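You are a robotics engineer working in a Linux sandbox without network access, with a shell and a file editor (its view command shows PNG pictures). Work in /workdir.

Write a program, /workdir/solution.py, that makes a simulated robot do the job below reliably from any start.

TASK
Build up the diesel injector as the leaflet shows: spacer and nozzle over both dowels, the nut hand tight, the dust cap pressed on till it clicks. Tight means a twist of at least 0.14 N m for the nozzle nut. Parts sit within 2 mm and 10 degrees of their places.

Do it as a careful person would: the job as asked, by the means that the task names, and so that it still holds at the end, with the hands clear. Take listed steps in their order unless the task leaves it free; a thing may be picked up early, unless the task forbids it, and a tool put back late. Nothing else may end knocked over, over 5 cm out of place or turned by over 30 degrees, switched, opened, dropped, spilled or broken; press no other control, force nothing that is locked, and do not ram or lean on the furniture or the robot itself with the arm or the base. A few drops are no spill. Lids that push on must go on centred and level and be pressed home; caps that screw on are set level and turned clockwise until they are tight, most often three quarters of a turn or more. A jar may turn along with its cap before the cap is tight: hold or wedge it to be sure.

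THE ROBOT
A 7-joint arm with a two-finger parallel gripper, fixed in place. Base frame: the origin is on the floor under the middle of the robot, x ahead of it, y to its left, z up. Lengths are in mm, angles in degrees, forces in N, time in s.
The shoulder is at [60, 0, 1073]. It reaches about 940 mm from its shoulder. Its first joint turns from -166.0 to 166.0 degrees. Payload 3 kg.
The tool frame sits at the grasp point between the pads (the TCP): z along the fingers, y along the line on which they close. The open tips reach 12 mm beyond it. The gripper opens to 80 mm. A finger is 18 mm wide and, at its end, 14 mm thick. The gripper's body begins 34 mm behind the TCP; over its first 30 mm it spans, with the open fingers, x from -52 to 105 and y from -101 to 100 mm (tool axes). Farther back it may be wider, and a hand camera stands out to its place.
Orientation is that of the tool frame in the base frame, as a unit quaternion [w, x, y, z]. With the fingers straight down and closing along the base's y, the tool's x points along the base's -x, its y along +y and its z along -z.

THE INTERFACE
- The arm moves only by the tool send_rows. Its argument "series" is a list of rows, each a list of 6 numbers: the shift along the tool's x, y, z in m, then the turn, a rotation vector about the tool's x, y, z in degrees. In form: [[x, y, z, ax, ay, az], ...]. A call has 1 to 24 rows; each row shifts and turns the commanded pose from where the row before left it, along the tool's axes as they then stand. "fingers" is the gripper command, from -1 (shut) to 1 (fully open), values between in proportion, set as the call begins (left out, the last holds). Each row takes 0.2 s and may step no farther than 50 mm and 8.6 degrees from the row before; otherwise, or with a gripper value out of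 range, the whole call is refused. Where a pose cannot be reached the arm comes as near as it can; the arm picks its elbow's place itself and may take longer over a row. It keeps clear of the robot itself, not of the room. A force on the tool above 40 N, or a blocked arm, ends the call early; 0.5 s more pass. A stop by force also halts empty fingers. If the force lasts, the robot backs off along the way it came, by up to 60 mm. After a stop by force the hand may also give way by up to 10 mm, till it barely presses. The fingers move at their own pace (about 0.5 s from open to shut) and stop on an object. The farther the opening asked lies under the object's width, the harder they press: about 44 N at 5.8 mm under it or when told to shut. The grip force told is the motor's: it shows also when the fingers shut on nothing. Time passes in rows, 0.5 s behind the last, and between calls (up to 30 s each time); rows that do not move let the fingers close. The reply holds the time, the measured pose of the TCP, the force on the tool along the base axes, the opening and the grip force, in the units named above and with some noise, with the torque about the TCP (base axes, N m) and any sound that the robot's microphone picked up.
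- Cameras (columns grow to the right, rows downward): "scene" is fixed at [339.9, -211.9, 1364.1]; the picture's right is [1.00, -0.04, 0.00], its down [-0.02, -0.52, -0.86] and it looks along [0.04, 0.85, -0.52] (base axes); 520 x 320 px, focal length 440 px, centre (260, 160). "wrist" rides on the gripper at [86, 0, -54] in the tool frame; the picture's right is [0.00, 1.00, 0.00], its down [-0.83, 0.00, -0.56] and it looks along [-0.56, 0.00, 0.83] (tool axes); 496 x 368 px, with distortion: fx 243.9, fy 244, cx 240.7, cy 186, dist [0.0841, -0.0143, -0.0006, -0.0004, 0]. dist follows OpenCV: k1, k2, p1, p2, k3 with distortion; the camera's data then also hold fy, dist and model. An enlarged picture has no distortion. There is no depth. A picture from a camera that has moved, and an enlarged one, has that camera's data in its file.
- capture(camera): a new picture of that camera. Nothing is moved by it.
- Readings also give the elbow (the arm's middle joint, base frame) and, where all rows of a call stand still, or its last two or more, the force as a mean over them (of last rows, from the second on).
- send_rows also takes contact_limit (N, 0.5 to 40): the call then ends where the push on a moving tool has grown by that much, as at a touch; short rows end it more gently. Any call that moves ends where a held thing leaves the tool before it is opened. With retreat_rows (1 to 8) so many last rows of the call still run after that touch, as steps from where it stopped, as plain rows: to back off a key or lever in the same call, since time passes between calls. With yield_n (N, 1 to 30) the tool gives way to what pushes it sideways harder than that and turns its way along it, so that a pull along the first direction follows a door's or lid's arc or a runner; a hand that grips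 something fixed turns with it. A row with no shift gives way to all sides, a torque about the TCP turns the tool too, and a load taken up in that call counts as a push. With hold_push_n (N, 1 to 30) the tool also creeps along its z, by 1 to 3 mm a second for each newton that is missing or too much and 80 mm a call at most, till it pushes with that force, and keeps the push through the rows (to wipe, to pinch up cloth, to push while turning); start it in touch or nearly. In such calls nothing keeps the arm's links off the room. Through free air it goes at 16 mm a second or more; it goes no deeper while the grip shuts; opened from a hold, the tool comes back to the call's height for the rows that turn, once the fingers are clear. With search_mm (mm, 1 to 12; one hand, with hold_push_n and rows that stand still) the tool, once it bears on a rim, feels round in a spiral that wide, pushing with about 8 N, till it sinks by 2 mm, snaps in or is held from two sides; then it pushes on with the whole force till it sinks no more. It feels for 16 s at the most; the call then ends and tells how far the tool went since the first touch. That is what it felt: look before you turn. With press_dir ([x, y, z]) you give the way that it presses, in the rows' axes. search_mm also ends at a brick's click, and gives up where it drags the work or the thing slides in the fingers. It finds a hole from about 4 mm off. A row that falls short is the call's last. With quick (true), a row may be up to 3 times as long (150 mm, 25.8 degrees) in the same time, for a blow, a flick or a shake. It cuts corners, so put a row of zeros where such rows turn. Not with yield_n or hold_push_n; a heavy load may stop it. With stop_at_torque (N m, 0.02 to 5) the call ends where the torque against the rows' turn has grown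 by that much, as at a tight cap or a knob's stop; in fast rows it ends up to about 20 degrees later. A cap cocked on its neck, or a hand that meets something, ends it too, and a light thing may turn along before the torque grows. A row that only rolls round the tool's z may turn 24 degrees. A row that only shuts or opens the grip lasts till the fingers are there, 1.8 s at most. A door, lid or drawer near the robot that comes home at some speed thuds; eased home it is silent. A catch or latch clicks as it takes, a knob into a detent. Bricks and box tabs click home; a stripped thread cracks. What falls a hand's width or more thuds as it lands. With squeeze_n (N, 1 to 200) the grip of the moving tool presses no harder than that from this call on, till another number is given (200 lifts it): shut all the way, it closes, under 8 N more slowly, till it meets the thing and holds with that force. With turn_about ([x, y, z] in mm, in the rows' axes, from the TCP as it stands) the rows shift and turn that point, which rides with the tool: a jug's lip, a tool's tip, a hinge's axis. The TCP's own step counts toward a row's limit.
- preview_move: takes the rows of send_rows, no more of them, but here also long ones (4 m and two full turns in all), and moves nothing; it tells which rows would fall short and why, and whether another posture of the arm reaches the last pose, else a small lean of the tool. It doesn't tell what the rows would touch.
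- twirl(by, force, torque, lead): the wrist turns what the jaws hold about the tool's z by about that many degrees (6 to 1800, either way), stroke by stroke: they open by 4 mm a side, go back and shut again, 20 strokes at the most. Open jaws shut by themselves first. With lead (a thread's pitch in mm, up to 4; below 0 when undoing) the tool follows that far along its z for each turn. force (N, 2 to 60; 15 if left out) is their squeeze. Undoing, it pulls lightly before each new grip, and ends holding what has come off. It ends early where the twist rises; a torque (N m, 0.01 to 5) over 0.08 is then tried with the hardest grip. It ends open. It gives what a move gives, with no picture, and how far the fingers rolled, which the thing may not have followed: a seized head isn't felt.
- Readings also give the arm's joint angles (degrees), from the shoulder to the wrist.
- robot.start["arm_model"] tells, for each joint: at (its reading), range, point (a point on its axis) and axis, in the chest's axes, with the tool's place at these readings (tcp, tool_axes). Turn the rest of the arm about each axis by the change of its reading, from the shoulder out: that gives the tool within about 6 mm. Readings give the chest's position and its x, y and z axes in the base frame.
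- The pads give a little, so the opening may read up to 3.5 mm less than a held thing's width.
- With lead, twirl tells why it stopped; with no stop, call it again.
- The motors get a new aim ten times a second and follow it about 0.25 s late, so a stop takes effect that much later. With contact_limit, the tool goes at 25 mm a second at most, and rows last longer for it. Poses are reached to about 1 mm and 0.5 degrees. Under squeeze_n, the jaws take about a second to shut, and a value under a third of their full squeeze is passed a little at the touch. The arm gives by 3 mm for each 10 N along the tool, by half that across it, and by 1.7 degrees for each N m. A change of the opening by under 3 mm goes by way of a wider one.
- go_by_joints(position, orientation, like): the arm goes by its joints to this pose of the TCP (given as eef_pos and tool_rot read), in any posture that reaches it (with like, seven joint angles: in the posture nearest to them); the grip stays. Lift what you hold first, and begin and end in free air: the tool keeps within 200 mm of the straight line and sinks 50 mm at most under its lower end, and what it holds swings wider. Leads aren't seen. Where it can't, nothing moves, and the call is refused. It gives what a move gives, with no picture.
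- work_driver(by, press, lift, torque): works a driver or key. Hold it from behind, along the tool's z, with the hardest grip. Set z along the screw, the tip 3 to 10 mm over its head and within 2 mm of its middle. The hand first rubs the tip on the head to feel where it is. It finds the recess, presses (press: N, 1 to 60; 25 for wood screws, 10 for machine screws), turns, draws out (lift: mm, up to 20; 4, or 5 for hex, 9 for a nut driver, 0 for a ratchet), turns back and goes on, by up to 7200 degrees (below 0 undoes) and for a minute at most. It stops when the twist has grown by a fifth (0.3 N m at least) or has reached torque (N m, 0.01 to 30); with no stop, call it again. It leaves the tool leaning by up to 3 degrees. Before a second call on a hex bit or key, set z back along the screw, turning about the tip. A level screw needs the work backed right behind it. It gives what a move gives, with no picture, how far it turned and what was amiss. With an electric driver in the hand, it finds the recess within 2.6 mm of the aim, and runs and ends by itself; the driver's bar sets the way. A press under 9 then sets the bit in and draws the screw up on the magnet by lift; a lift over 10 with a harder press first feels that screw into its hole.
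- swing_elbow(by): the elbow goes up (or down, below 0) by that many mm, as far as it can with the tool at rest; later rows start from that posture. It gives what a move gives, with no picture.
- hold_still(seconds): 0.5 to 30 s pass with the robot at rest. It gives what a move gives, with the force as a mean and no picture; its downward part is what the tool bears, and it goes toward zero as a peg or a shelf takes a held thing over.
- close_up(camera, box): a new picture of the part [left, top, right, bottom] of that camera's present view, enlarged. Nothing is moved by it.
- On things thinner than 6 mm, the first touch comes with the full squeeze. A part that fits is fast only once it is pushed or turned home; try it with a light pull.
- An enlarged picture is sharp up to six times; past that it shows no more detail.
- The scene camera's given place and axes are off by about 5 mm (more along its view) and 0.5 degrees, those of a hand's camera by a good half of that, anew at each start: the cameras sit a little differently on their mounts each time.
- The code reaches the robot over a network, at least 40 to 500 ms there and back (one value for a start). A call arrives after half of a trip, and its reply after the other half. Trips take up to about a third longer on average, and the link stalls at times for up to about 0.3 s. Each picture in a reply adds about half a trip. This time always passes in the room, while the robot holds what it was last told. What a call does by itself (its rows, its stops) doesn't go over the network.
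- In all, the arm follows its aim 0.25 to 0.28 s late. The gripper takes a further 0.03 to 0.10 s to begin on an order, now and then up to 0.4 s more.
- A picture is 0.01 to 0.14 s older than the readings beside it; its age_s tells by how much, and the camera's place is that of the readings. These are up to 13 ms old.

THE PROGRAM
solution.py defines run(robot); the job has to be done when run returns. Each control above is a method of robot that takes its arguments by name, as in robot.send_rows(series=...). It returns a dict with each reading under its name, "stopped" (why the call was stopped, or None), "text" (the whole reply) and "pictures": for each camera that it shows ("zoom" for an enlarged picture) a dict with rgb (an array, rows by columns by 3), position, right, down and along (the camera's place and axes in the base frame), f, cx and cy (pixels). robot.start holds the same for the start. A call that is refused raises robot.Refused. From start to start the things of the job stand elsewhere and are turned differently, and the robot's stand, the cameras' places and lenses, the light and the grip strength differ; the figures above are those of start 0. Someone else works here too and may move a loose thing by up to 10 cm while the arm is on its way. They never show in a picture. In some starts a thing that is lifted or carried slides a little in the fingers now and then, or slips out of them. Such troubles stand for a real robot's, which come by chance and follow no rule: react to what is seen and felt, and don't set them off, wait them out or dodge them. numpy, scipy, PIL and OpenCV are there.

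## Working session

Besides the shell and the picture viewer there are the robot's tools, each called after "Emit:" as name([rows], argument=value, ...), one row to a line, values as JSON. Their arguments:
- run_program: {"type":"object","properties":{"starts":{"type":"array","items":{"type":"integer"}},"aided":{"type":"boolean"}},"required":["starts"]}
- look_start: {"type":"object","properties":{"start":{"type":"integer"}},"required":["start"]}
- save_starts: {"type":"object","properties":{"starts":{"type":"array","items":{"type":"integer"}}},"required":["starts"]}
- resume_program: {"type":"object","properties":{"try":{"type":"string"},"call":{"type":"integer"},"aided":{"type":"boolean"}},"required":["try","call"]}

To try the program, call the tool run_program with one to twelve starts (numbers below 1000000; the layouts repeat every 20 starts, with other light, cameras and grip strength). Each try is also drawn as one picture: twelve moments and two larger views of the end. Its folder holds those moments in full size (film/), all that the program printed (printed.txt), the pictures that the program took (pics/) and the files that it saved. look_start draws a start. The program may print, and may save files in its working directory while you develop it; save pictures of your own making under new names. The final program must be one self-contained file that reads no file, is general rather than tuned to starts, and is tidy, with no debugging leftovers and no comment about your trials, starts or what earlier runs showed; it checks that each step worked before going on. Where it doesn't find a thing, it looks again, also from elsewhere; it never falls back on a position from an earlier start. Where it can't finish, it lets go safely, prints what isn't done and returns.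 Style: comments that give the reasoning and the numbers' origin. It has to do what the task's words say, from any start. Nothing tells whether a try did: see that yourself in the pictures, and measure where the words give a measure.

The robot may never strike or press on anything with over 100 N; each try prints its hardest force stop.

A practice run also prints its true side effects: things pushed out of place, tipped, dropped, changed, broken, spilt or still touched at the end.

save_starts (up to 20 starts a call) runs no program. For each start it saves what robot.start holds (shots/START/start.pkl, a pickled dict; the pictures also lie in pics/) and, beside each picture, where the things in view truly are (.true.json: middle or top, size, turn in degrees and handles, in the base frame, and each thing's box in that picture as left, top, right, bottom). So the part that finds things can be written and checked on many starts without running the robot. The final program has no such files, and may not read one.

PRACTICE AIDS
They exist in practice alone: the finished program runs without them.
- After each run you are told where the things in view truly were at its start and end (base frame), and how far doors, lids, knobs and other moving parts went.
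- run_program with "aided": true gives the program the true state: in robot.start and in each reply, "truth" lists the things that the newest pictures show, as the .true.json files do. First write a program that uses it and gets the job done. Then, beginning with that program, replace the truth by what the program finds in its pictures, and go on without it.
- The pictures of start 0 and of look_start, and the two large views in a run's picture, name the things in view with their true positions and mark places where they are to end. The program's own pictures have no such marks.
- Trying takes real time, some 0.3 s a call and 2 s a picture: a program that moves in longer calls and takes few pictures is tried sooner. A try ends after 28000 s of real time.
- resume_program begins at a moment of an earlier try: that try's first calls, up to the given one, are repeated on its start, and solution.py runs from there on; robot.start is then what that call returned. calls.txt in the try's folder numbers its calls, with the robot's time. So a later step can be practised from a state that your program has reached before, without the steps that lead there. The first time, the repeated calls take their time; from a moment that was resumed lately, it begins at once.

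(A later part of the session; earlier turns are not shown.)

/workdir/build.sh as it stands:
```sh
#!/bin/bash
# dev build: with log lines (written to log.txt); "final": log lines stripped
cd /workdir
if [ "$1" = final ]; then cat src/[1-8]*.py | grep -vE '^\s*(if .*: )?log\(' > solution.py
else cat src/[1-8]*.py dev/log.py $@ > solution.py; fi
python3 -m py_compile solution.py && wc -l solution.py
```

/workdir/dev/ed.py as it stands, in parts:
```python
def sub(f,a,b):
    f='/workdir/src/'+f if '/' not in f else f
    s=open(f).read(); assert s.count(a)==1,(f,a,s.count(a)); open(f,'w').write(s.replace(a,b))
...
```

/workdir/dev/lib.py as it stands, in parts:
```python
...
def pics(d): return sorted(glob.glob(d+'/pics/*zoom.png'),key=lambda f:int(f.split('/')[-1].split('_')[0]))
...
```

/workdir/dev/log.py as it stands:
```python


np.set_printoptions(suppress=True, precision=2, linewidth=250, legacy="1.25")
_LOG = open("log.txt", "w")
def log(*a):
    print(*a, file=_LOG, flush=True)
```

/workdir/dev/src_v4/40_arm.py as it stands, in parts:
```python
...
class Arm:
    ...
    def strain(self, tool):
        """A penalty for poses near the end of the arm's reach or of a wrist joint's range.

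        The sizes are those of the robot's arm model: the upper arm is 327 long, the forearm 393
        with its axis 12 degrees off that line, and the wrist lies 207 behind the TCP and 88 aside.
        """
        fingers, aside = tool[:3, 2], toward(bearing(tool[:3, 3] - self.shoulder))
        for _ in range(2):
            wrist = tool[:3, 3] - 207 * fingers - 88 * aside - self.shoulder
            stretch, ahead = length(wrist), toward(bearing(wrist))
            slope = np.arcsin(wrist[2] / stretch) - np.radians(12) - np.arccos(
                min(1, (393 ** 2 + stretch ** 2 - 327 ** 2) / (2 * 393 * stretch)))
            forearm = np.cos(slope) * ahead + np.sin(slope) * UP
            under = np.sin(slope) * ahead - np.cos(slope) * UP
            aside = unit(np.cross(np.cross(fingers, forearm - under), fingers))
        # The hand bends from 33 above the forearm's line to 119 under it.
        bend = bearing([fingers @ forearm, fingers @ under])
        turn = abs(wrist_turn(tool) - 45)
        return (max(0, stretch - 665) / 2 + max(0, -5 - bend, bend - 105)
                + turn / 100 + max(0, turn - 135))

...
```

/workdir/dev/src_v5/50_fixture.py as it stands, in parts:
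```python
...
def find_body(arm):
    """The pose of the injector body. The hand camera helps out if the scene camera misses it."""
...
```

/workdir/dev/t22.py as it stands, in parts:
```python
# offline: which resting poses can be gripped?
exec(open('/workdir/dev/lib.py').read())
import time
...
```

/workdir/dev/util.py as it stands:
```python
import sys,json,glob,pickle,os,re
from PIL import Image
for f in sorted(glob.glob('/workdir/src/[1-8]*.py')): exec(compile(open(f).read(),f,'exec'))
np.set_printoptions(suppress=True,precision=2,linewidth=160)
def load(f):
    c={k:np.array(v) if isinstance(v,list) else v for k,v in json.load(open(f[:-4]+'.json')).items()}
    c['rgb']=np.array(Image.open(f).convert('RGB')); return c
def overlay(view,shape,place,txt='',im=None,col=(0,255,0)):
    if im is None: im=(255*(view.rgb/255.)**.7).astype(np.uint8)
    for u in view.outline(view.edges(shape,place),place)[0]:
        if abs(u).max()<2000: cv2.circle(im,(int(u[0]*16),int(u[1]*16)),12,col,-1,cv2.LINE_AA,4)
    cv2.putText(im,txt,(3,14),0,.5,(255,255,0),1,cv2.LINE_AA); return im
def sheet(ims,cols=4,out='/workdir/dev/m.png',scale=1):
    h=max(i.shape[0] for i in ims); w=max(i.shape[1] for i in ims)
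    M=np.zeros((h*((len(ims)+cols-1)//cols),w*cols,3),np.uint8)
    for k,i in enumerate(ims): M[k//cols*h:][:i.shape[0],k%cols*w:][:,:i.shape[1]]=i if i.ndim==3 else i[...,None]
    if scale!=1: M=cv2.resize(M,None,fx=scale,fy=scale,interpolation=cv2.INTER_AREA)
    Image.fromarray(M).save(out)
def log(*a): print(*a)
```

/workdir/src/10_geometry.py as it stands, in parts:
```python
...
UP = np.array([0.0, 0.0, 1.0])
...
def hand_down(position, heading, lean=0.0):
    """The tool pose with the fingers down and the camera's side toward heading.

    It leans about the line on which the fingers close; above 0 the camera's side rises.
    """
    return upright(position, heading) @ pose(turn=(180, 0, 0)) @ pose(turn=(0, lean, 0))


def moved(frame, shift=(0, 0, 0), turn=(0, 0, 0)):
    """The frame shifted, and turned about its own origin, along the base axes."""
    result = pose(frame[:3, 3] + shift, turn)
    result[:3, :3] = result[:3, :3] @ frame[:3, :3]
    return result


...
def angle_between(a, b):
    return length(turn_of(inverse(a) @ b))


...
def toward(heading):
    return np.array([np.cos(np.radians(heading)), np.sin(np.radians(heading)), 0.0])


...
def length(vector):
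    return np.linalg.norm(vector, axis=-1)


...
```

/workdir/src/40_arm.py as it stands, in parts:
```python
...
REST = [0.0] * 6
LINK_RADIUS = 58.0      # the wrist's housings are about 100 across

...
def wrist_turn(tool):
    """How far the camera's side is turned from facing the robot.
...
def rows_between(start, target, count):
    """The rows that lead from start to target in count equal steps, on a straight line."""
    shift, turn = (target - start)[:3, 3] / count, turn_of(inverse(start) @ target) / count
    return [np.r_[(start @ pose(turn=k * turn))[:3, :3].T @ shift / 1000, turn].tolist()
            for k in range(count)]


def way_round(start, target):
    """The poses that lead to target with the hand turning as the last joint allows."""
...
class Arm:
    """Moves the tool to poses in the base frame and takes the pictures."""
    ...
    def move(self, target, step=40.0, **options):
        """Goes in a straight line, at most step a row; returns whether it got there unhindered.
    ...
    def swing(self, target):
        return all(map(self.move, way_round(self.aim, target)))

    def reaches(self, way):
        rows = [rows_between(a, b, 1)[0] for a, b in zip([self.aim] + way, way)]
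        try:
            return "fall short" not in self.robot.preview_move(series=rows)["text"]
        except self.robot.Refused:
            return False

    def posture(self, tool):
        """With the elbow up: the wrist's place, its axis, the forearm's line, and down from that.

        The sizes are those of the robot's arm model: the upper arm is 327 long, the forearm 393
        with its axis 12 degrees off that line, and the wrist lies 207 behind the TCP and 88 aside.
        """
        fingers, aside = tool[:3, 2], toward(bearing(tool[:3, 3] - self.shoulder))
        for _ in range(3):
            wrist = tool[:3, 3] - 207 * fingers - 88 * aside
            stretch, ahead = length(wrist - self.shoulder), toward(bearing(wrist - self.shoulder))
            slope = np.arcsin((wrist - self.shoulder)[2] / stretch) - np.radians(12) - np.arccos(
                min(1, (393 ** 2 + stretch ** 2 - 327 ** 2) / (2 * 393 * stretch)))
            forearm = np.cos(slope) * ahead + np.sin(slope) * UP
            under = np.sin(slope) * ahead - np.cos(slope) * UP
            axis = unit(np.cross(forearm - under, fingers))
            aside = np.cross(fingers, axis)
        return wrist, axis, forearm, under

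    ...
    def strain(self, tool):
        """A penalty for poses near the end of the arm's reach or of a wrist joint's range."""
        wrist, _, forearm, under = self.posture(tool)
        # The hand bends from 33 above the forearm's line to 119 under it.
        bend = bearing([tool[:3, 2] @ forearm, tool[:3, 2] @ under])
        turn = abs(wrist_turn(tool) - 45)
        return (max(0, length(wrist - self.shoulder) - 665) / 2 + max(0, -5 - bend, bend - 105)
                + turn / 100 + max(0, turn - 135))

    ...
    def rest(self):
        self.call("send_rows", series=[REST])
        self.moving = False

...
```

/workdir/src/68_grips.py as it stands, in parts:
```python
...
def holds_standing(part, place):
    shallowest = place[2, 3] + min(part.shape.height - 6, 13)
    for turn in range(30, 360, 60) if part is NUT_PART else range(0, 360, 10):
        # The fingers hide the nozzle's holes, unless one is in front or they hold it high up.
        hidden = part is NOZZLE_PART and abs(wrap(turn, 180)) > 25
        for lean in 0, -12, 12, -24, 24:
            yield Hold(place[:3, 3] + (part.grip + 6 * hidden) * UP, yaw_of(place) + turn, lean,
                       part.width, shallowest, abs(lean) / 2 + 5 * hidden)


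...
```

View /workdir/runs/027_start104/film.png

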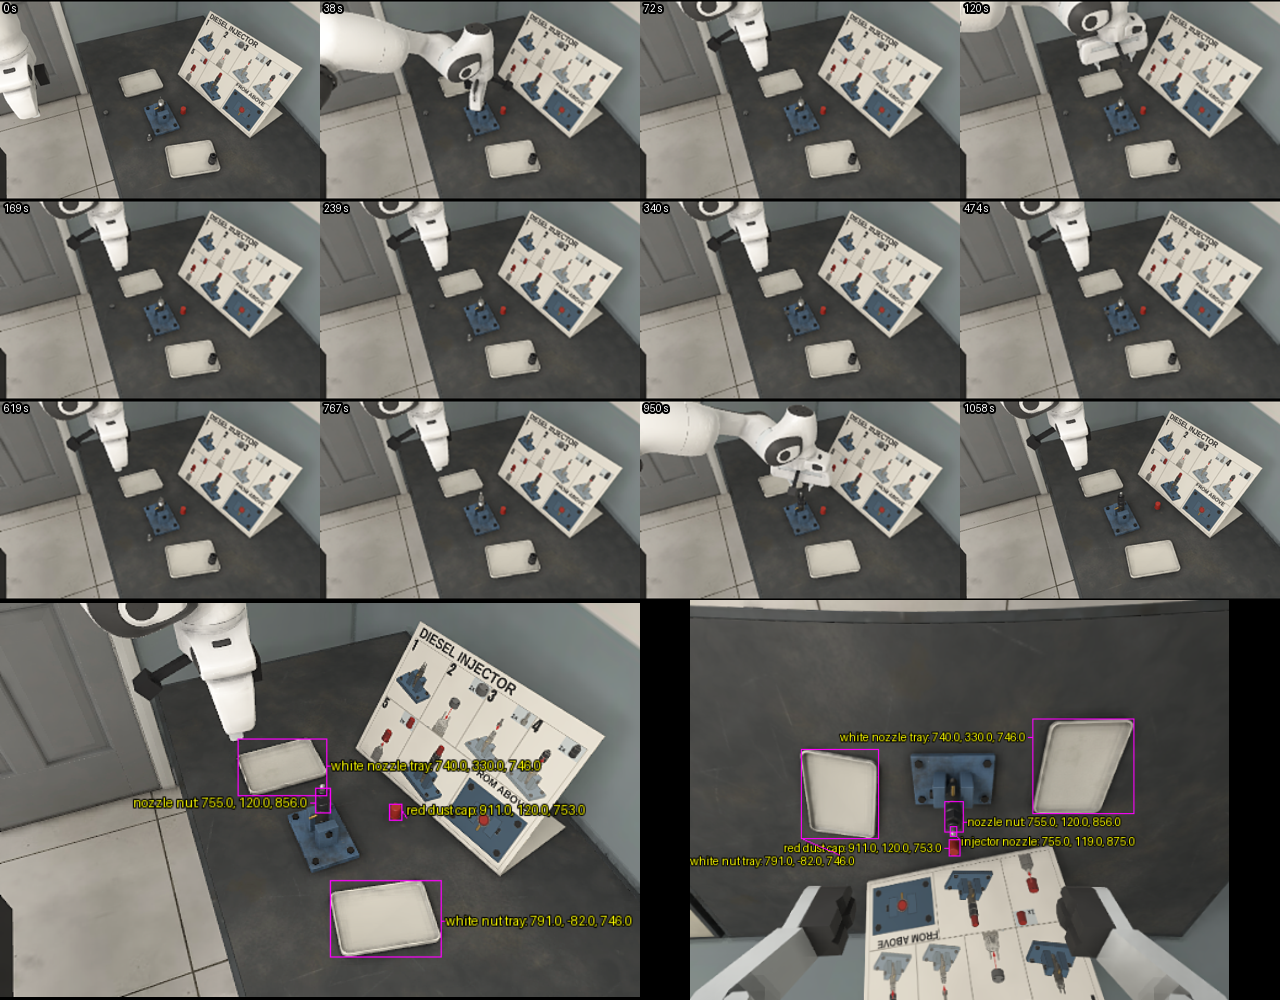

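View /workdir/runs/027_start108/film.png

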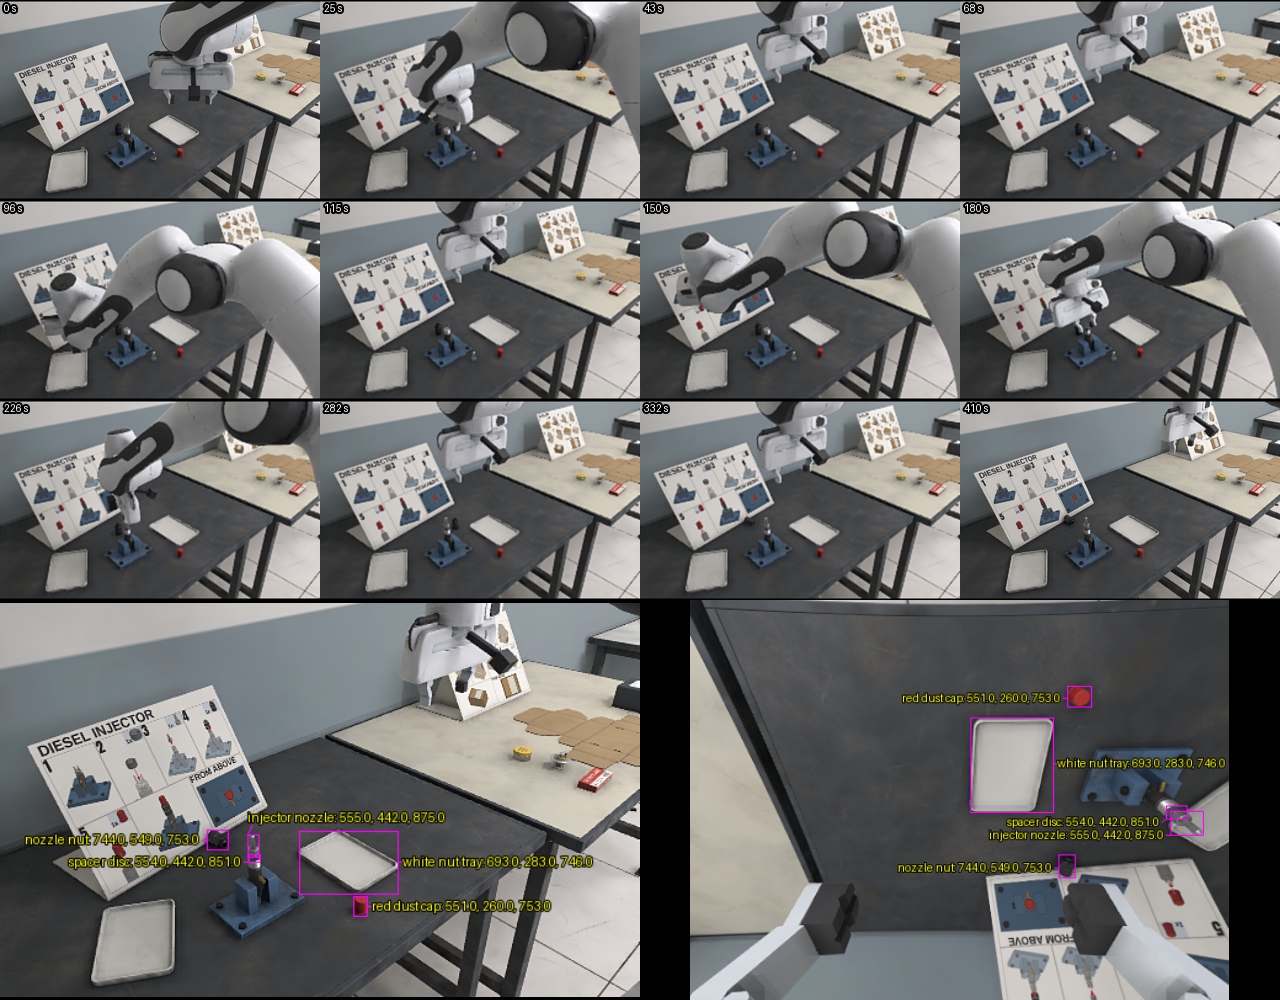

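```bash
cd /workdir; ls runs/027_start104; tail -40 runs/027_start104/calls.txt | cut -c1-200; echo; tail -70 runs/027_start108/calls.txt | cut -c1-200
```

```text
calls.txt
film
film.png
pics
printed.txt
solution.py
464 1025.1 s send_rows
465 1025.4 s close_up
466 1028.9 s send_rows
467 1030.0 s send_rows
468 1032.8 s send_rows
469 1035.6 s send_rows
470 1036.8 s send_rows
471 1037.8 s send_rows
472 1038.0 s close_up
473 1040.8 s close_up
474 1042.7 s close_up
475 1043.2 s close_up
476 1043.7 s close_up
477 1044.2 s close_up
478 1044.7 s close_up
479 1047.9 s preview_move
480 1048.2 s preview_move
481 1048.6 s preview_move
482 1049.0 s preview_move
483 1049.4 s preview_move
484 1049.7 s preview_move
485 1050.1 s preview_move
486 1050.5 s preview_move
487 1050.8 s preview_move
488 1051.3 s preview_move
489 1051.7 s preview_move
490 1052.1 s preview_move
491 1052.5 s preview_move
492 1052.8 s preview_move
493 1053.3 s preview_move
494 1053.6 s preview_move
495 1054.0 s preview_move
496 1054.4 s preview_move
497 1054.8 s preview_move
498 1055.2 s preview_move
499 1055.7 s preview_move
500 1056.2 s preview_move
501 1056.5 s preview_move
502 1056.9 s preview_move
503 1057.9 s send_rows

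182 306.8 s send_rows
183 309.0 s send_rows
184 310.4 s send_rows
185 311.3 s send_rows
186 311.6 s close_up
187 315.1 s close_up
188 316.3 s close_up
189 316.8 s close_up
190 317.3 s close_up
191 317.8 s close_up
192 318.3 s close_up
193 330.9 s preview_move
194 331.3 s preview_move
195 331.7 s preview_move
196 332.1 s preview_move
197 332.5 s preview_move
198 332.9 s preview_move
199 333.3 s preview_move
200 333.6 s preview_move
201 334.0 s preview_move
202 334.4 s preview_move
203 335.6 s send_rows
204 338.4 s send_rows
205 340.1 s send_rows
206 341.2 s send_rows
207 342.2 s send_rows
208 342.4 s close_up
209 351.6 s send_rows
210 352.6 s send_rows
211 352.9 s close_up
212 356.4 s send_rows
213 357.6 s send_rows
214 359.6 s send_rows
215 360.6 s send_rows
216 364.8 s send_rows
217 366.5 s send_rows
218 367.9 s send_rows
219 368.9 s send_rows
220 369.2 s close_up
221 381.1 s send_rows
222 382.1 s send_rows
223 383.1 s send_rows
224 384.1 s send_rows
225 384.4 s close_up
226 387.2 s close_up
227 399.4 s preview_move
228 399.8 s preview_move
229 400.3 s preview_move
230 400.6 s preview_move
231 401.0 s preview_move
232 401.4 s preview_move
233 401.8 s preview_move
234 402.2 s preview_move
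235 402.6 s preview_move
236 403.0 s preview_move
237 403.4 s preview_move
238 403.9 s preview_move
239 404.3 s preview_move
240 404.7 s preview_move
241 405.1 s preview_move
242 405.6 s preview_move
243 406.0 s preview_move
244 406.4 s preview_move
245 406.7 s preview_move
246 407.1 s preview_move
247 407.5 s preview_move
248 407.9 s preview_move
249 408.3 s preview_move
250 408.8 s preview_move
251 409.8 s send_rows
```

```bash
cd /workdir && sed -n 160,186p runs/027_start108/calls.txt | cut -c1-200; ls runs/027_start108/pics | grep png | tail -24; ls runs/027_start108/film; cat dev/lib.py | head -60; cat dev/t23.py; cat dev/drop.py
```

```text
160 269.3 s send_rows
161 269.6 s close_up
162 273.1 s close_up
163 280.1 s close_up
164 281.1 s close_up
165 281.7 s close_up
166 282.2 s close_up
167 282.7 s close_up
168 283.2 s close_up
169 284.8 s preview_move
170 286.2 s send_rows
171 288.9 s send_rows
172 290.6 s send_rows
173 291.6 s send_rows
174 291.9 s close_up
175 295.7 s send_rows
176 296.7 s send_rows
177 297.7 s send_rows
178 297.9 s close_up
179 300.4 s send_rows
180 301.6 s send_rows
181 304.6 s send_rows
182 306.8 s send_rows
183 309.0 s send_rows
184 310.4 s send_rows
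185 311.3 s send_rows
186 311.6 s close_up
180_zoom.png
187_zoom.png
193_zoom.png
194_zoom.png
195_zoom.png
196_zoom.png
197_zoom.png
199_zoom.png
200_zoom.png
201_zoom.png
207_zoom.png
212_zoom.png
220_zoom.png
221_zoom.png
223_zoom.png
224_zoom.png
225_zoom.png
226_zoom.png
227_zoom.png
244_zoom.png
248_zoom.png
257_zoom.png
263_zoom.png
264_zoom.png
00_0s.png
01_25s.png
02_43s.png
03_68s.png
04_96s.png
05_115s.png
06_150s.png
07_180s.png
08_226s.png
09_282s.png
10_332s.png
11_410s.png
exec(open('/workdir/dev/util.py').read())
def pics(d): return sorted(glob.glob(d+'/pics/*zoom.png'),key=lambda f:int(f.split('/')[-1].split('_')[0]))
def cal(d):
    m=re.search(r'LS \[(.*?)\] (\S+) \[(.*?)\]',open(d+'/log.txt').read())
    return upright(np.array(m[1].split(),float),float(m[2])),pose(np.array(m[3].split(),float))
def near(d,pt,fmin=0,fmax=1e9,after=0):
    body,E=cal(d); out=[]
    for f in pics(d):
        c=json.load(open(f[:-4]+'.json'))
        if not fmin<c['f']<fmax or int(f.split('/')[-1].split('_')[0])<after: continue
        v=View(load(f),E); u=v.project(np.array(pt,float))
        if v.shows(u,8):
            im=(255*(v.rgb/255.)**.7).astype(np.uint8); cv2.circle(im,tuple(map(int,u)),int(25*v.f/length(v.eye-pt)),(0,255,0),1); cv2.putText(im,f[9:-9],(3,14),0,.5,(255,255,0),1,cv2.LINE_AA); out.append(im)
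    return out
def mount_of(d):
    n=int(d.split('start')[1]); s=pickle.load(open('/workdir/shots/%d/start.pkl'%n,'rb'))
    w,x,y,z=s['tool_rot']; T=pose(s['eef_pos']); T[:3,:3]=Rotation.from_quat([x,y,z,w]).as_matrix()
    return inverse(T)@stated_frame(s['pictures']['wrist'])
def held_views(d,part,lo,hi,opening):
    body,E=cal(d); M=mount_of(d); out=[]
    for f in pics(d):
        c=json.load(open(f[:-4]+'.json')); T=stated_frame(c)@inverse(M)
        if length((T-body)[:2,3])<6 and lo<(T-body)[2,3]<hi:
            p=apply(inverse(stated_frame(c)),apply(T,(0,0,part.grip-part.shape.height/2)))
            if abs(496*p[2]/c['f']/(30+1.2*part.shape.height)-1)<.09: out.append((f,View(load(f),E,(T,opening)),T))
    return out
src=open('/workdir/dev/t22.py').read().split("if __name__")[0]; exec(src)
rng=np.random.default_rng(int(sys.argv[1]))
runs=['runs/025_start32','runs/025_start33','runs/025_start34','runs/025_start38','runs/025_start39','runs/025_start41','runs/022_start25','runs/022_start27','runs/022_start30','runs/022_start22']
J={d:job_of(d) for d in runs}
for n in range(int(sys.argv[2])):
    d=runs[rng.integers(len(runs))]; j=J[d]; B=j.bench; k=rng.integers(4); part=PARTS[k]
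    B.built=[17.3,17.3,47.6,47.6][k]; B.loose={}
    L=B.leaflet; foot=L[L[:,2]<L[:,2].min()+1]
    kind=rng.choice(['leaflet','plate','jaw','tray in','tray out'],p=[.3,.25,.15,.15,.15])
    if kind=='leaflet':
        p=foot[rng.integers(8,len(foot)-8)]; u=unit(foot[-1]-foot[0]); nrm=np.cross(UP,u); nrm*=np.sign(nrm@(B.frame[:3,3]-p))
    else:
        F,half=(B.frame,(50,70)) if kind=='plate' else (B.frame,(20,32)) if kind=='jaw' else (B.trays[rng.integers(len(B.trays))],(85,60))
        a=rng.integers(2); s=rng.choice([-1,1]); q=np.zeros(3); q[a]=s*(half[a]-4*(kind=='tray in')); q[1-a]=rng.uniform(-1,1)*(half[1-a]-25*(kind=='tray in'))
        p=apply(F,q); nrm=F[:3,a]*s*(-1 if kind=='tray in' else 1); u=F[:3,1-a]
    h=bearing(u)+rng.choice([0,180])+(0 if rng.random()<.6 else rng.uniform(-90,90))
    place=lying(j,part,(p+nrm*20)[:2],h); pts=apply(place,part.shape.points)
    place=moved(place,nrm*(0.5-((pts-p)@nrm).min()))
    m,room,g,_=best(j,part,place)
    print(d[-7:],part.name,kind,apply(inverse(B.frame),middle_of(part,place)).round(),'hd',round(wrap(h-bearing(u),180)),'merit',round(m,1),'room',round(room,1),'pen',round(g.penalty),'strain',round(j.arm.strain(g.tool)),flush=True)

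# development only: each part is let fall once on its way to the injector, to exercise the recovery
_slide_on=Job.slide_on; _dropped=[]
def _slide(self,part):
    if part in _dropped: return _slide_on(self,part)
    _dropped.append(part); arm=self.arm
    rng=np.random.default_rng(int(arm.state["time_s"]*10))
    start=arm.aim; way=(self.body-start)[:3,3]*[1,1,0]
    share=0 if rng.random()<.5 else rng.uniform(0,max(0,1-60/length(way)))
    arm.shift((rng.uniform(60,120) if share==0 else 140)*UP)
    if share: arm.shift(share*way)
    arm.move(arm.aim@pose(turn=(rng.uniform(-8,8),rng.uniform(8,20),0)))
    arm.set_fingers(50); log("DROPPED",part.name,arm.pose[:3,3],apply(inverse(self.bench.frame),arm.pose[:3,3]))
    return False
Job.slide_on=_slide
```

```bash
cd /workdir && cat dev/util.py; cat dev/t22.py; python3 - <<'EOF'
exec(open('/workdir/dev/lib.py').read())
fs=[f for f in pics('runs/027_start108') if int(f.split('/')[-1].split('_')[0]) in (201,207,212,220,221,227,244,248,257,263,264)]
ims=[]
for f in fs:
    im=cv2.cvtColor(cv2.imread(f),cv2.COLOR_BGR2RGB); im=(255*(im/255.)**.7).astype(np.uint8); cv2.putText(im,f.split('/')[-1],(3,14),0,.5,(255,255,0),1); ims.append(im)
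sheet(ims)
EOF
```

```text
import sys,json,glob,pickle,os,re
from PIL import Image
for f in sorted(glob.glob('/workdir/src/[1-8]*.py')): exec(compile(open(f).read(),f,'exec'))
np.set_printoptions(suppress=True,precision=2,linewidth=160)
def load(f):
    c={k:np.array(v) if isinstance(v,list) else v for k,v in json.load(open(f[:-4]+'.json')).items()}
    c['rgb']=np.array(Image.open(f).convert('RGB')); return c
def overlay(view,shape,place,txt='',im=None,col=(0,255,0)):
    if im is None: im=(255*(view.rgb/255.)**.7).astype(np.uint8)
    for u in view.outline(view.edges(shape,place),place)[0]:
        if abs(u).max()<2000: cv2.circle(im,(int(u[0]*16),int(u[1]*16)),12,col,-1,cv2.LINE_AA,4)
    cv2.putText(im,txt,(3,14),0,.5,(255,255,0),1,cv2.LINE_AA); return im
def sheet(ims,cols=4,out='/workdir/dev/m.png',scale=1):
    h=max(i.shape[0] for i in ims); w=max(i.shape[1] for i in ims)
    M=np.zeros((h*((len(ims)+cols-1)//cols),w*cols,3),np.uint8)
    for k,i in enumerate(ims): M[k//cols*h:][:i.shape[0],k%cols*w:][:,:i.shape[1]]=i if i.ndim==3 else i[...,None]
    if scale!=1: M=cv2.resize(M,None,fx=scale,fy=scale,interpolation=cv2.INTER_AREA)
    Image.fromarray(M).save(out)
def log(*a): print(*a)
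# offline: which resting poses can be gripped?
exec(open('/workdir/dev/lib.py').read())
import time
def log(*a): pass
class FakeArm(Arm):
    def __init__(s): s.shoulder=np.array([60,0,1073.])
def job_of(d):
    body,E=cal(d); J=Job(FakeArm(),body)
    for f in pics(d):
        c=json.load(open(f[:-4]+'.json'))
        if c['f']<260 and c['position'][2]>1100: J.bench.map(View(load(f),E)); break
    return J
def best(J,part,place):
    J.bench.loose={part:place}; ob=J.bench.obstacles(but=part)
    r=[(J.merit(g,ob),g) for g in grips(part,place)]
    m,g=max(r,key=lambda e:e[0])
    return m,J.room(ob,g.tool,g.opening),g,len(r)
def lying(J,part,xy,heading):
    p=upright(0,heading)@pose(turn=(0,90+part.slope,0))
    p=moved(p,np.r_[xy,0]-middle_of(part,p)); return lowered(part.shape,p,J.bench.floor(np.r_[xy,740]))
if __name__=='__main__':
  for d,xy in ('runs/025_start41',(798,81)),('runs/025_start33',(839,64)):
    J=job_of(d); J.bench.built=47.6
    L=J.bench.leaflet; foot=L[L[:,2]<L[:,2].min()+1]; hd=bearing(foot[-1]-foot[0]); print('leaflet',foot[0],foot[-1],'dist',cdist([np.r_[xy,740]],foot).min())
    for h in hd,hd+180:
        t=time.time(); m,room,g,n=best(J,NUT_PART,lying(J,NUT_PART,xy,h))
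        print(d,round(m,1),round(room,1),'wrist',round(wrist_turn(g.tool)),'lean',round(np.degrees(np.arcsin(g.tool[2,0]))),'open',g.opening,'pen',g.penalty,n,'%.1fs'%(time.time()-t))
```

View /workdir/dev/m.png

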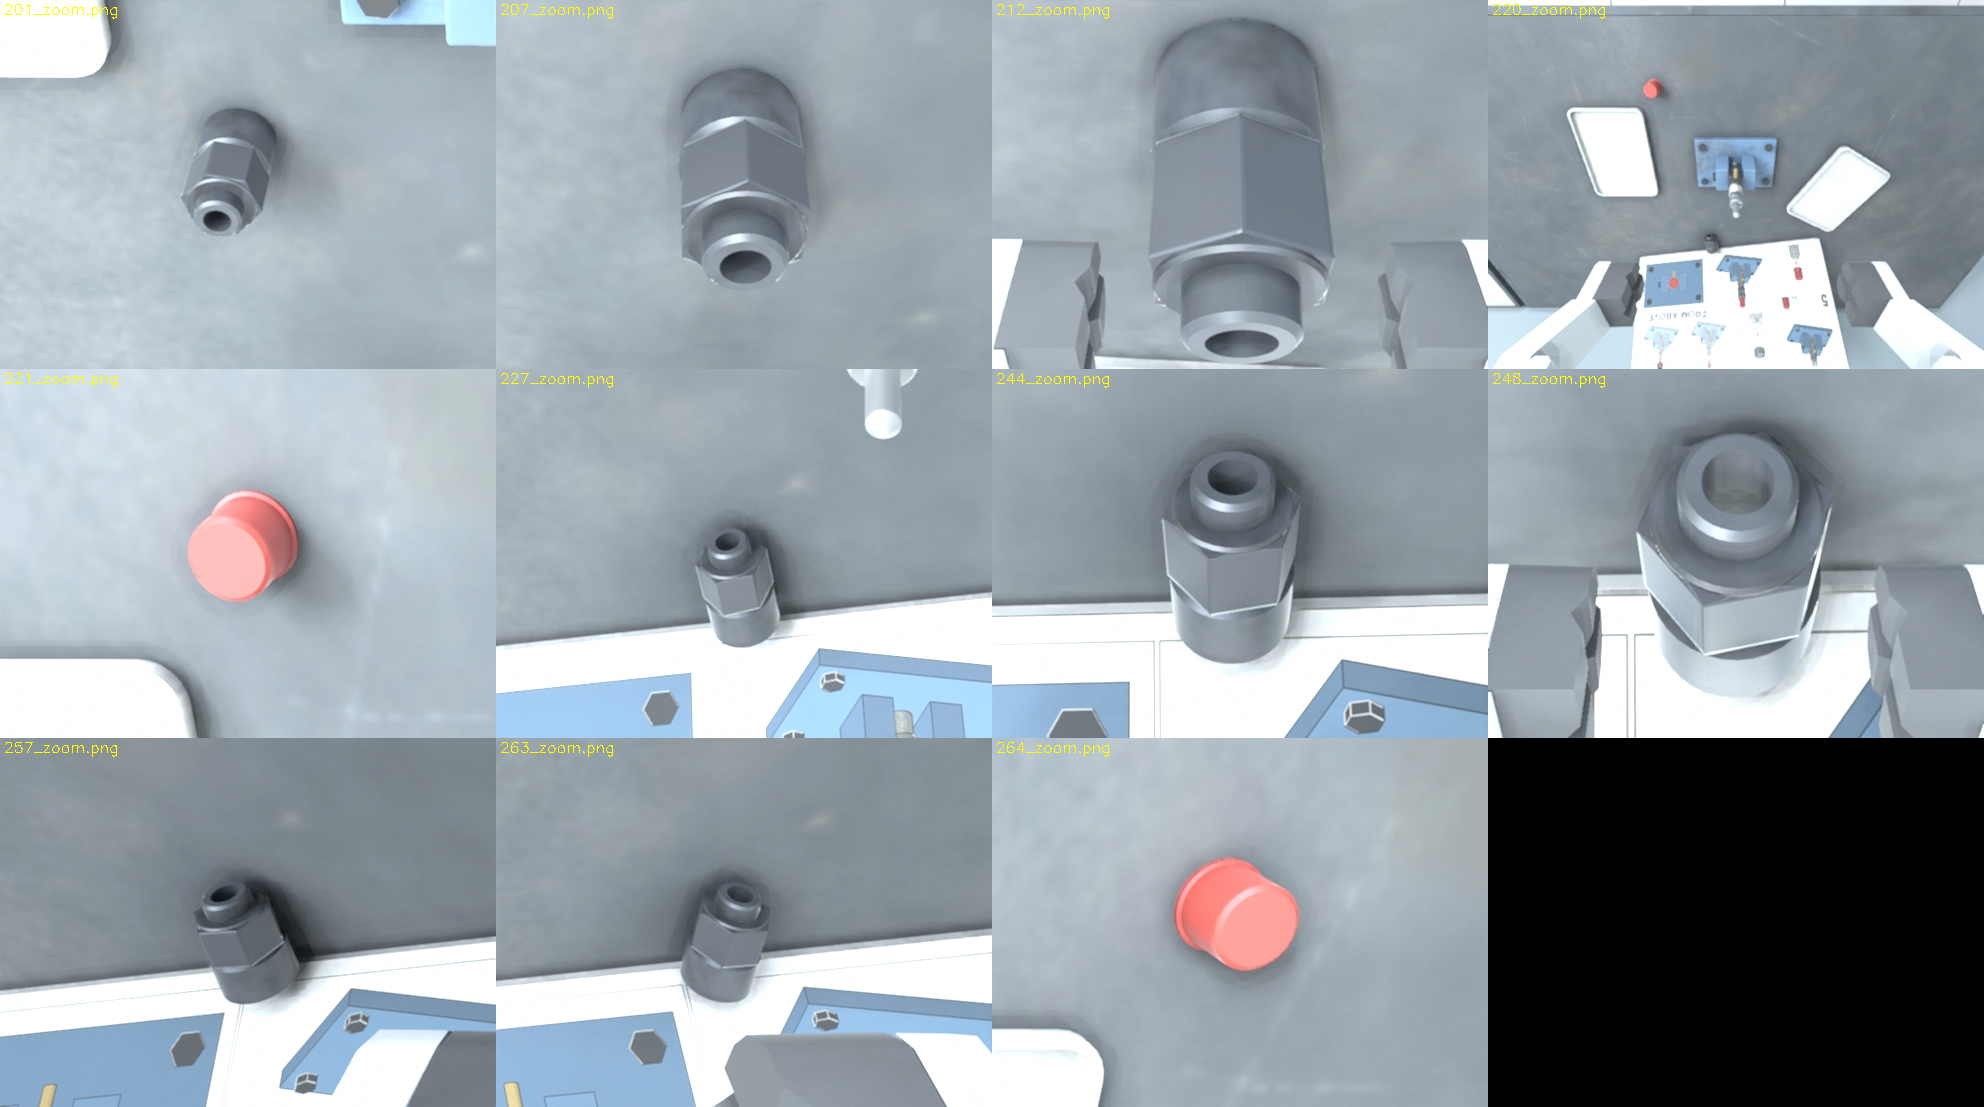

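```bash
cd /workdir && cat > dev/reach.py <<'EOF'

def run(robot):
    arm=Arm(robot)
    arm.swing(hand_down((600,100,1100),190))
    for lean,off in [(0,0),(-24,0),(-33,0),(-33,30),(-33,-30),(-33,60),(-33,-60),(24,0),(36,0),(48,0),(48,25),(48,-30),(48,-60),(36,-30),(36,25),(48,-90),(0,90)]:
        lo,hi=700,920; b=10
        for _ in range(7):
            r=(lo+hi)/2
            t=hand_down(np.r_[60,0,757]+r*toward(b),b+off+180*(lean<=0),lean)
            over=moved(t,150*UP)
            ok=arm.reaches(way_round(arm.aim,over)+[t])
            if ok: lo=r; keep=t
            else: hi=r; bad=t
        txt=robot.preview_move(series=[rows_between(a,c,1)[0] for a,c in zip([arm.aim]+way_round(arm.aim,moved(bad,150*UP)),way_round(arm.aim,moved(bad,150*UP))+[bad])])["text"]
        log(lean,off,'r',round(lo),'stretch',round(length(arm.posture(keep)[0]-arm.shoulder),1),'wrist',round(wrist_turn(keep)),txt[:260].replace("\n"," | "))
EOF
./build.sh dev/reach.py
```

```text
1651 solution.py
```

Emit:
run_program(starts=[104])

```text
start 104: the program ran to its end; ended at 40 s after 137 calls; force stops 0; side effects: none; picture: runs/028_start104/film.png
truly, at the start (base frame, mm): spacer disc middle [560.0, 222.0, 745.0], turned -86.0 degrees; injector nozzle middle [681.0, 44.0, 759.0], turned 4.0 degrees; nozzle nut middle [850.0, -117.0, 766.0], turned -165.0 degrees; red dust cap middle [848.0, 118.0, 753.0], turned 48.0 degrees
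truly, at the end (base frame, mm): spacer disc middle [560.0, 222.0, 745.0], turned -86.0 degrees; injector nozzle middle [681.0, 44.0, 759.0], turned 4.0 degrees; nozzle nut middle [850.0, -117.0, 766.0], turned -165.0 degrees; red dust cap middle [848.0, 118.0, 753.0], turned 48.0 degrees; white nut tray middle [791.0, -82.0, 746.0], turned -101.0 degrees; white nozzle tray middle [740.0, 330.0, 746.0], turned -90.0 degrees
```

```bash
cd /workdir && cat $(ls -d runs/* | tail -1)/log.txt; cp dev/final_v1.py solution.py
```

```text
0 0 r 801 stretch 721.7 wrist 1 would fall short: row 2 (row 2: the arm is stretched; short by 11.0 mm and 0.0 degrees; no clear posture reaches the last pose from here; it does with the tool turned by [5.0, -30.0, 0.0] degrees about the base axes)
-24 0 r 867 stretch 720.8 wrist 1 would fall short: row 2 (row 2: the arm is stretched; short by 11.0 mm and 0.0 degrees; no clear posture reaches the last pose from here)
-33 0 r 882 stretch 721.2 wrist 1 would fall short: row 2 (row 2: the arm is stretched; short by 10.0 mm and 0.0 degrees; no clear posture reaches the last pose from here)
-33 30 r 874 stretch 723.6 wrist 31 would fall short: row 2 (row 2: the arm is stretched; short by 10.0 mm and 0.0 degrees; no clear posture reaches the last pose from here)
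-33 -30 r 874 stretch 723.6 wrist -29 would fall short: row 2 (row 2: the arm is stretched; short by 10.0 mm and 0.0 degrees; no clear posture reaches the last pose from here)
-33 60 r 841 stretch 725.2 wrist 61 would fall short: row 2 (row 2: the arm is stretched; short by 10.0 mm and 0.0 degrees; no clear posture reaches the last pose from here)
-33 -60 r 841 stretch 725.2 wrist -59 would fall short: row 2 (row 2: the arm is stretched; short by 10.0 mm and 0.0 degrees; no clear posture reaches the last pose from here)
24 0 r 868 stretch 722.4 wrist 181 would fall short: row 3 (row 3: the arm is stretched; short by 13.0 mm and 0.0 degrees; no clear posture reaches the last pose from here)
36 0 r 886 stretch 721.2 wrist 181 would fall short: row 3 (row 3: the arm is stretched; short by 10.0 mm and 0.0 degrees; no clear posture reaches the last pose from here)
48 0 r 892 stretch 721.9 wrist 181 would fall short: row 3 (row 3: the arm is stretched; short by 9.0 mm and 0.0 degrees; no clear posture reaches the last pose from here)
48 25 r 877 stretch 712.4 wrist 206 would fall short: row 3 (row 3: joint 2, 7 at its end (1 is at the shoulder); short by 6.0 mm and 0.0 degrees; another posture of the arm reaches the last pose)
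48 -30 r 886 stretch 725.1 wrist 151 would fall short: row 3 (row 3: the arm is stretched; short by 6.0 mm and 0.0 degrees; no clear posture reaches the last pose from here)
48 -60 r 846 stretch 727.5 wrist 121 would fall short: row 3 (row 3: the arm is stretched; short by 9.0 mm and 0.0 degrees; no clear posture reaches the last pose from here)
36 -30 r 877 stretch 723.8 wrist 151 would fall short: row 3 (row 3: the arm is stretched; short by 7.0 mm and 0.0 degrees; no clear posture reaches the last pose from here)
36 25 r 877 stretch 720.2 wrist 206 would fall short: row 3 (row 3: joint 2, 7 at its end (1 is at the shoulder); short by 8.0 mm and 0.0 degrees; no clear posture reaches the last pose from here)
48 -90 r 776 stretch 729.8 wrist 91 would fall short: row 2 (row 2: the arm is stretched; short by 9.0 mm and 0.0 degrees; no clear posture reaches the last pose from here; it does with the tool turned by [3.0, -20.0, 22.0] degrees about the base axes)
0 90 r 803 stretch 723.4 wrist 91 would fall short: row 2 (row 2: the arm is stretched; short by 10.0 mm and 0.0 degrees; no clear posture reaches the last pose from here; it does with the tool turned by [5.0, -30.0, 0.0] degrees about the base axes)
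```

```bash
cd /workdir && cat > dev/reach.py <<'EOF'

def run(robot):
    arm=Arm(robot); b=-25
    arm.swing(hand_down((600,100,1100),190))
    for lean,off in [(-33,0),(40,-20),(48,-45),(-24,30)]:
        def at(r,z=800): return hand_down(np.r_[60,0,z]+r*toward(b),b+off+180*(lean<=0),lean)
        arm.swing(at(700,1000)); arm.move(at(780,900))
        for s in 690,700,705,710,713,716,719,722:
            r=min(np.arange(700,950,.5),key=lambda r:abs(length(arm.posture(at(r))[0]-arm.shoulder)-s))
            arm.move(at(r,855)); ok=arm.move(at(r)); arm.rest()
            log(lean,off,'stretch',s,'r',r,ok,(arm.pose-at(r))[:3,3],round(angle_between(arm.pose,at(r)),1),np.round(arm.state["joint angles"]))
        arm.move(at(780,900)); arm.move(at(700,1000))
EOF
./build.sh dev/reach.py
```

```text
1648 solution.py
```

Emit:
run_program(starts=[104])

```text
start 104: the program ran to its end; ended at 174 s after 121 calls; force stops 0; side effects: none; picture: runs/029_start104/film.png
truly, at the start (base frame, mm): spacer disc middle [560.0, 222.0, 745.0], turned -86.0 degrees; injector nozzle middle [681.0, 44.0, 759.0], turned 4.0 degrees; nozzle nut middle [850.0, -117.0, 766.0], turned -165.0 degrees; red dust cap middle [848.0, 118.0, 753.0], turned 48.0 degrees
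truly, at the end (base frame, mm): nozzle nut middle [850.0, -117.0, 766.0], turned -165.0 degrees; red dust cap middle [848.0, 118.0, 753.0], turned 48.0 degrees; white nut tray middle [791.0, -82.0, 746.0], turned -101.0 degrees
```

```bash
cd /workdir && cut -c1-220 $(ls -d runs/* | tail -1)/log.txt; cp dev/final_v1.py solution.py
```

```text
  off 3 [0.58 1.44 4.7 ]  
  off 3 [-0.98 -0.14 -4.5 ]  
-33 0 stretch 690 r 860.5 True [-0.08 -1.14 -0.1 ] 0.1 [-20.  70.  -8.  59.  15.  18.  -8.]
-33 0 stretch 700 r 871.0 True [ 0.71 -2.3  -0.3 ] 0.1 [-20.  74.  -8.  52.  14.  22.  -7.]
-33 0 stretch 705 r 876.0 True [ 0.07 -1.79  0.3 ] 0.1 [-20.  76.  -8.  49.  14.  23.  -6.]
-33 0 stretch 710 r 881.0 True [ 2.34 -1.87  0.  ] 0.1 [-21.  79.  -9.  42.  13.  26.  -5.]
-33 0 stretch 713 r 884.0 True [ 0.62 -2.21  0.6 ] 0.1 [-21.  80.  -8.  40.  12.  27.  -5.]
-33 0 stretch 716 r 887.0 True [ 0.5  -1.44  0.  ] 0.1 [-22.  82.  -8.  36.  12.  29.  -4.]
-33 0 stretch 719 r 890.0 True [-1.11 -1.77  0.2 ] 0.1 [-22.  84.  -8.  32.  11.  31.  -3.]
  off 3 [-1.29 -0.09  8.5 ]  
  off 5 [-1.89  0.01  5.8 ]  
-33 0 stretch 722 r 893.5 True [-2.29  0.11  3.6 ] 0.1 [-24.  87.  -4.  26.   5.  34.  -1.]
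  off 3 [-1.82 -0.16  3.4 ]  
40 -20 stretch 690 r 864.5 True [-0.2  -0.15 -1.2 ] 0.3 [ -32.   72.   10.   56.  -57.   22. -119.]
40 -20 stretch 700 r 874.5 True [-0.97 -0.22  0.8 ] 0.3 [ -31.   75.   11.   51.  -54.   23. -122.]
40 -20 stretch 705 r 879.5 True [1.2  0.99 0.  ] 0.3 [ -31.   77.   12.   46.  -52.   25. -125.]
40 -20 stretch 710 r 884.5 True [ 0.37  0.81 -1.6 ] 0.3 [ -30.   80.   12.   42.  -50.   26. -128.]
40 -20 stretch 713 r 887.5 True [-0.45  0.37 -0.2 ] 0.3 [ -31.   81.   15.   40.  -52.   28. -128.]
40 -20 stretch 716 r 890.5 True [-1.87 -0.26 -0.3 ] 0.3 [ -30.   82.   14.   38.  -51.   28. -130.]
40 -20 stretch 719 r 893.5 True [ 1.01  1.11 -0.3 ] 0.3 [ -28.   89.   15.   26.  -46.   32. -136.]
40 -20 stretch 722 r 896.5 True [-1.4   0.98  0.1 ] 0.2 [ -23.   88.   -5.   26.  -20.   30. -142.]
48 -45 stretch 690 r 848.0 True [ 0.05 -0.62  1.2 ] 0.3 [-21.  69.  -1.  57. -65.  37. -83.]
48 -45 stretch 700 r 858.0 True [-0.91 -0.09  0.1 ] 0.3 [-21.  72.  -1.  52. -63.  38. -86.]
48 -45 stretch 705 r 863.0 True [-0.84 -0.18 -0.5 ] 0.3 [-22.  74.   2.  48. -64.  40. -87.]
48 -45 stretch 710 r 867.5 True [-0.12  1.72  0.4 ] 0.3 [-22.  76.   2.  45. -62.  41. -89.]
48 -45 stretch 713 r 870.5 True [-1.84  0.69  1.1 ] 0.3 [-22.  77.   1.  44. -61.  41. -90.]
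48 -45 stretch 716 r 873.0 True [-0.01  0.45  1.4 ] 0.2 [-21.  79.   1.  40. -59.  42. -92.]
48 -45 stretch 719 r 875.5 True [-0.07  1.1   0.  ] 0.3 [-21.  81.   0.  37. -58.  42. -93.]
48 -45 stretch 722 r 878.0 True [-1.34 -0.54 -0.4 ] 0.3 [-21.  83.  -0.  34. -56.  43. -95.]
  off 3 [-3.42  0.33 -1.5 ]  
  off 3 [ 3.48 -0.77  1.4 ]  
-24 30 stretch 690 r 835.0 True [1.13 1.09 0.9 ] 0.2 [-33.  67.  11.  60.   6.  34. -40.]
-24 30 stretch 700 r 845.0 True [1.87 1.31 1.1 ] 0.2 [-32.  70.  11.  53.   6.  37. -39.]
-24 30 stretch 705 r 850.0 True [ 1.04  0.23 -0.5 ] 0.2 [-32.  73.  10.  49.   6.  38. -39.]
-24 30 stretch 710 r 855.0 True [ 0.51 -0.16  1.  ] 0.2 [-31.  74.  10.  46.   6.  40. -39.]
-24 30 stretch 713 r 858.0 True [ 0.19  0.71 -0.7 ] 0.2 [-31.  76.  10.  43.   6.  41. -39.]
-24 30 stretch 716 r 861.0 True [ 0.07  0.87 -0.7 ] 0.2 [-31.  78.  10.  39.   6.  43. -39.]
-24 30 stretch 719 r 864.0 True [-0.35  0.64  0.4 ] 0.2 [-30.  80.  10.  35.   5.  45. -38.]
-24 30 stretch 722 r 867.0 True [-1.17  0.81  1.7 ] 0.2 [-30.  85.  10.  26.   5.  50. -38.]
```

```bash
cd /workdir && cat > /tmp/e.py <<'EOF'
exec(open('/workdir/dev/ed.py').read())
sub('40_arm.py', '''        wrist, _, forearm, under = self.posture(tool)
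        # The hand bends''', '''        wrist, _, forearm, under = self.posture(tool)
        stretch = length(wrist - self.shoulder)
        if stretch > UPPER_ARM + FOREARM:
            return np.inf
        # The hand bends''')
sub('40_arm.py', '''max(0, length(wrist - self.shoulder) - 665) / 2''', '''max(0, stretch - 665) / 2''')
sub('40_arm.py', '''LINK_RADIUS = 58.0 ''', '''UPPER_ARM, FOREARM = 327.0, 393.0       # from the robot's arm model
LINK_RADIUS = 58.0 ''')
sub('40_arm.py', '''        The sizes are those of the robot's arm model: the upper arm is 327 long, the forearm 393
        with its axis 12 degrees off that line, and the wrist lies 207 behind the TCP and 88 aside.
''', '''        In the robot's arm model the forearm's axis is 12 degrees off the line from elbow to wrist,
        and the wrist lies 207 behind the TCP and 88 aside.
''')
sub('40_arm.py', '''(393 ** 2 + stretch ** 2 - 327 ** 2) / (2 * 393 * stretch)''', '''(FOREARM ** 2 + stretch ** 2 - UPPER_ARM ** 2) / (2 * FOREARM * stretch)''')
sub('68_grips.py', '''        for lean in 0, -12, 12, -24, 24:
''', '''        for lean in 0, -12, 12, -24, 24, -33, 36, 48:       # a leaning hand reaches farther
''')
EOF
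python3 /tmp/e.py; grep -n -A6 "return (max(0, stretch" src/40_arm.py
cat > dev/onlybody.py <<'EOF'

def run(robot):
    find_body(Arm(robot))
EOF
./build.sh dev/onlybody.py
```

```text
167:        return (max(0, stretch - 665) / 2 + max(0, -5 - bend, bend - 105)
168-                + turn / 100 + max(0, turn - 135))
169-
170-    @property
171-    def twisted(self):
172-        """Whether the elbow has swung aside, as it does to make up for a wrist at its limit."""
173-        return abs(self.state["joint angles"][2]) > 30
1643 solution.py
```

Emit:
run_program(starts=[104,108])

```text
start 104: the program ran to its end; ended at 37 s after 26 calls; force stops 0; side effects: none; picture: runs/030_start104/film.png
truly, at the start (base frame, mm): spacer disc middle [560.0, 222.0, 745.0], turned -86.0 degrees; injector nozzle middle [681.0, 44.0, 759.0], turned 4.0 degrees; nozzle nut middle [850.0, -117.0, 766.0], turned -165.0 degrees; red dust cap middle [848.0, 118.0, 753.0], turned 48.0 degrees
truly, at the end (base frame, mm): spacer disc middle [560.0, 222.0, 745.0], turned -86.0 degrees; injector nozzle middle [681.0, 44.0, 759.0], turned 4.0 degrees; nozzle nut middle [850.0, -117.0, 766.0], turned -165.0 degrees; red dust cap middle [848.0, 118.0, 753.0], turned 48.0 degrees; white nut tray middle [791.0, -82.0, 746.0], turned -101.0 degrees; white nozzle tray middle [740.0, 330.0, 746.0], turned -90.0 degrees; leaflet middle [1062.0, 147.0, 873.0], turned -75.0 degrees

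start 108: the program ran to its end; ended at 37 s after 26 calls; force stops 0; side effects: none; picture: runs/030_start108/film.png
truly, at the start (base frame, mm): spacer disc middle [566.0, 610.0, 745.0], turned -77.0 degrees; injector nozzle middle [523.0, 351.0, 759.0], turned 90.0 degrees; nozzle nut middle [670.0, 498.0, 762.0], turned 152.0 degrees; red dust cap middle [551.0, 260.0, 753.0], turned 130.0 degrees; white nut tray middle [693.0, 283.0, 746.0], turned -45.0 degrees
truly, at the end (base frame, mm): spacer disc middle [566.0, 610.0, 745.0], turned -77.0 degrees; injector nozzle middle [523.0, 351.0, 759.0], turned 90.0 degrees; nozzle nut middle [670.0, 498.0, 762.0], turned 152.0 degrees; red dust cap middle [551.0, 260.0, 753.0], turned 130.0 degrees; white nozzle tray middle [462.0, 628.0, 746.0], turned -75.0 degrees; white nut tray middle [693.0, 283.0, 746.0], turned -45.0 degrees; leaflet middle [784.0, 666.0, 873.0], turned -36.0 degrees
```

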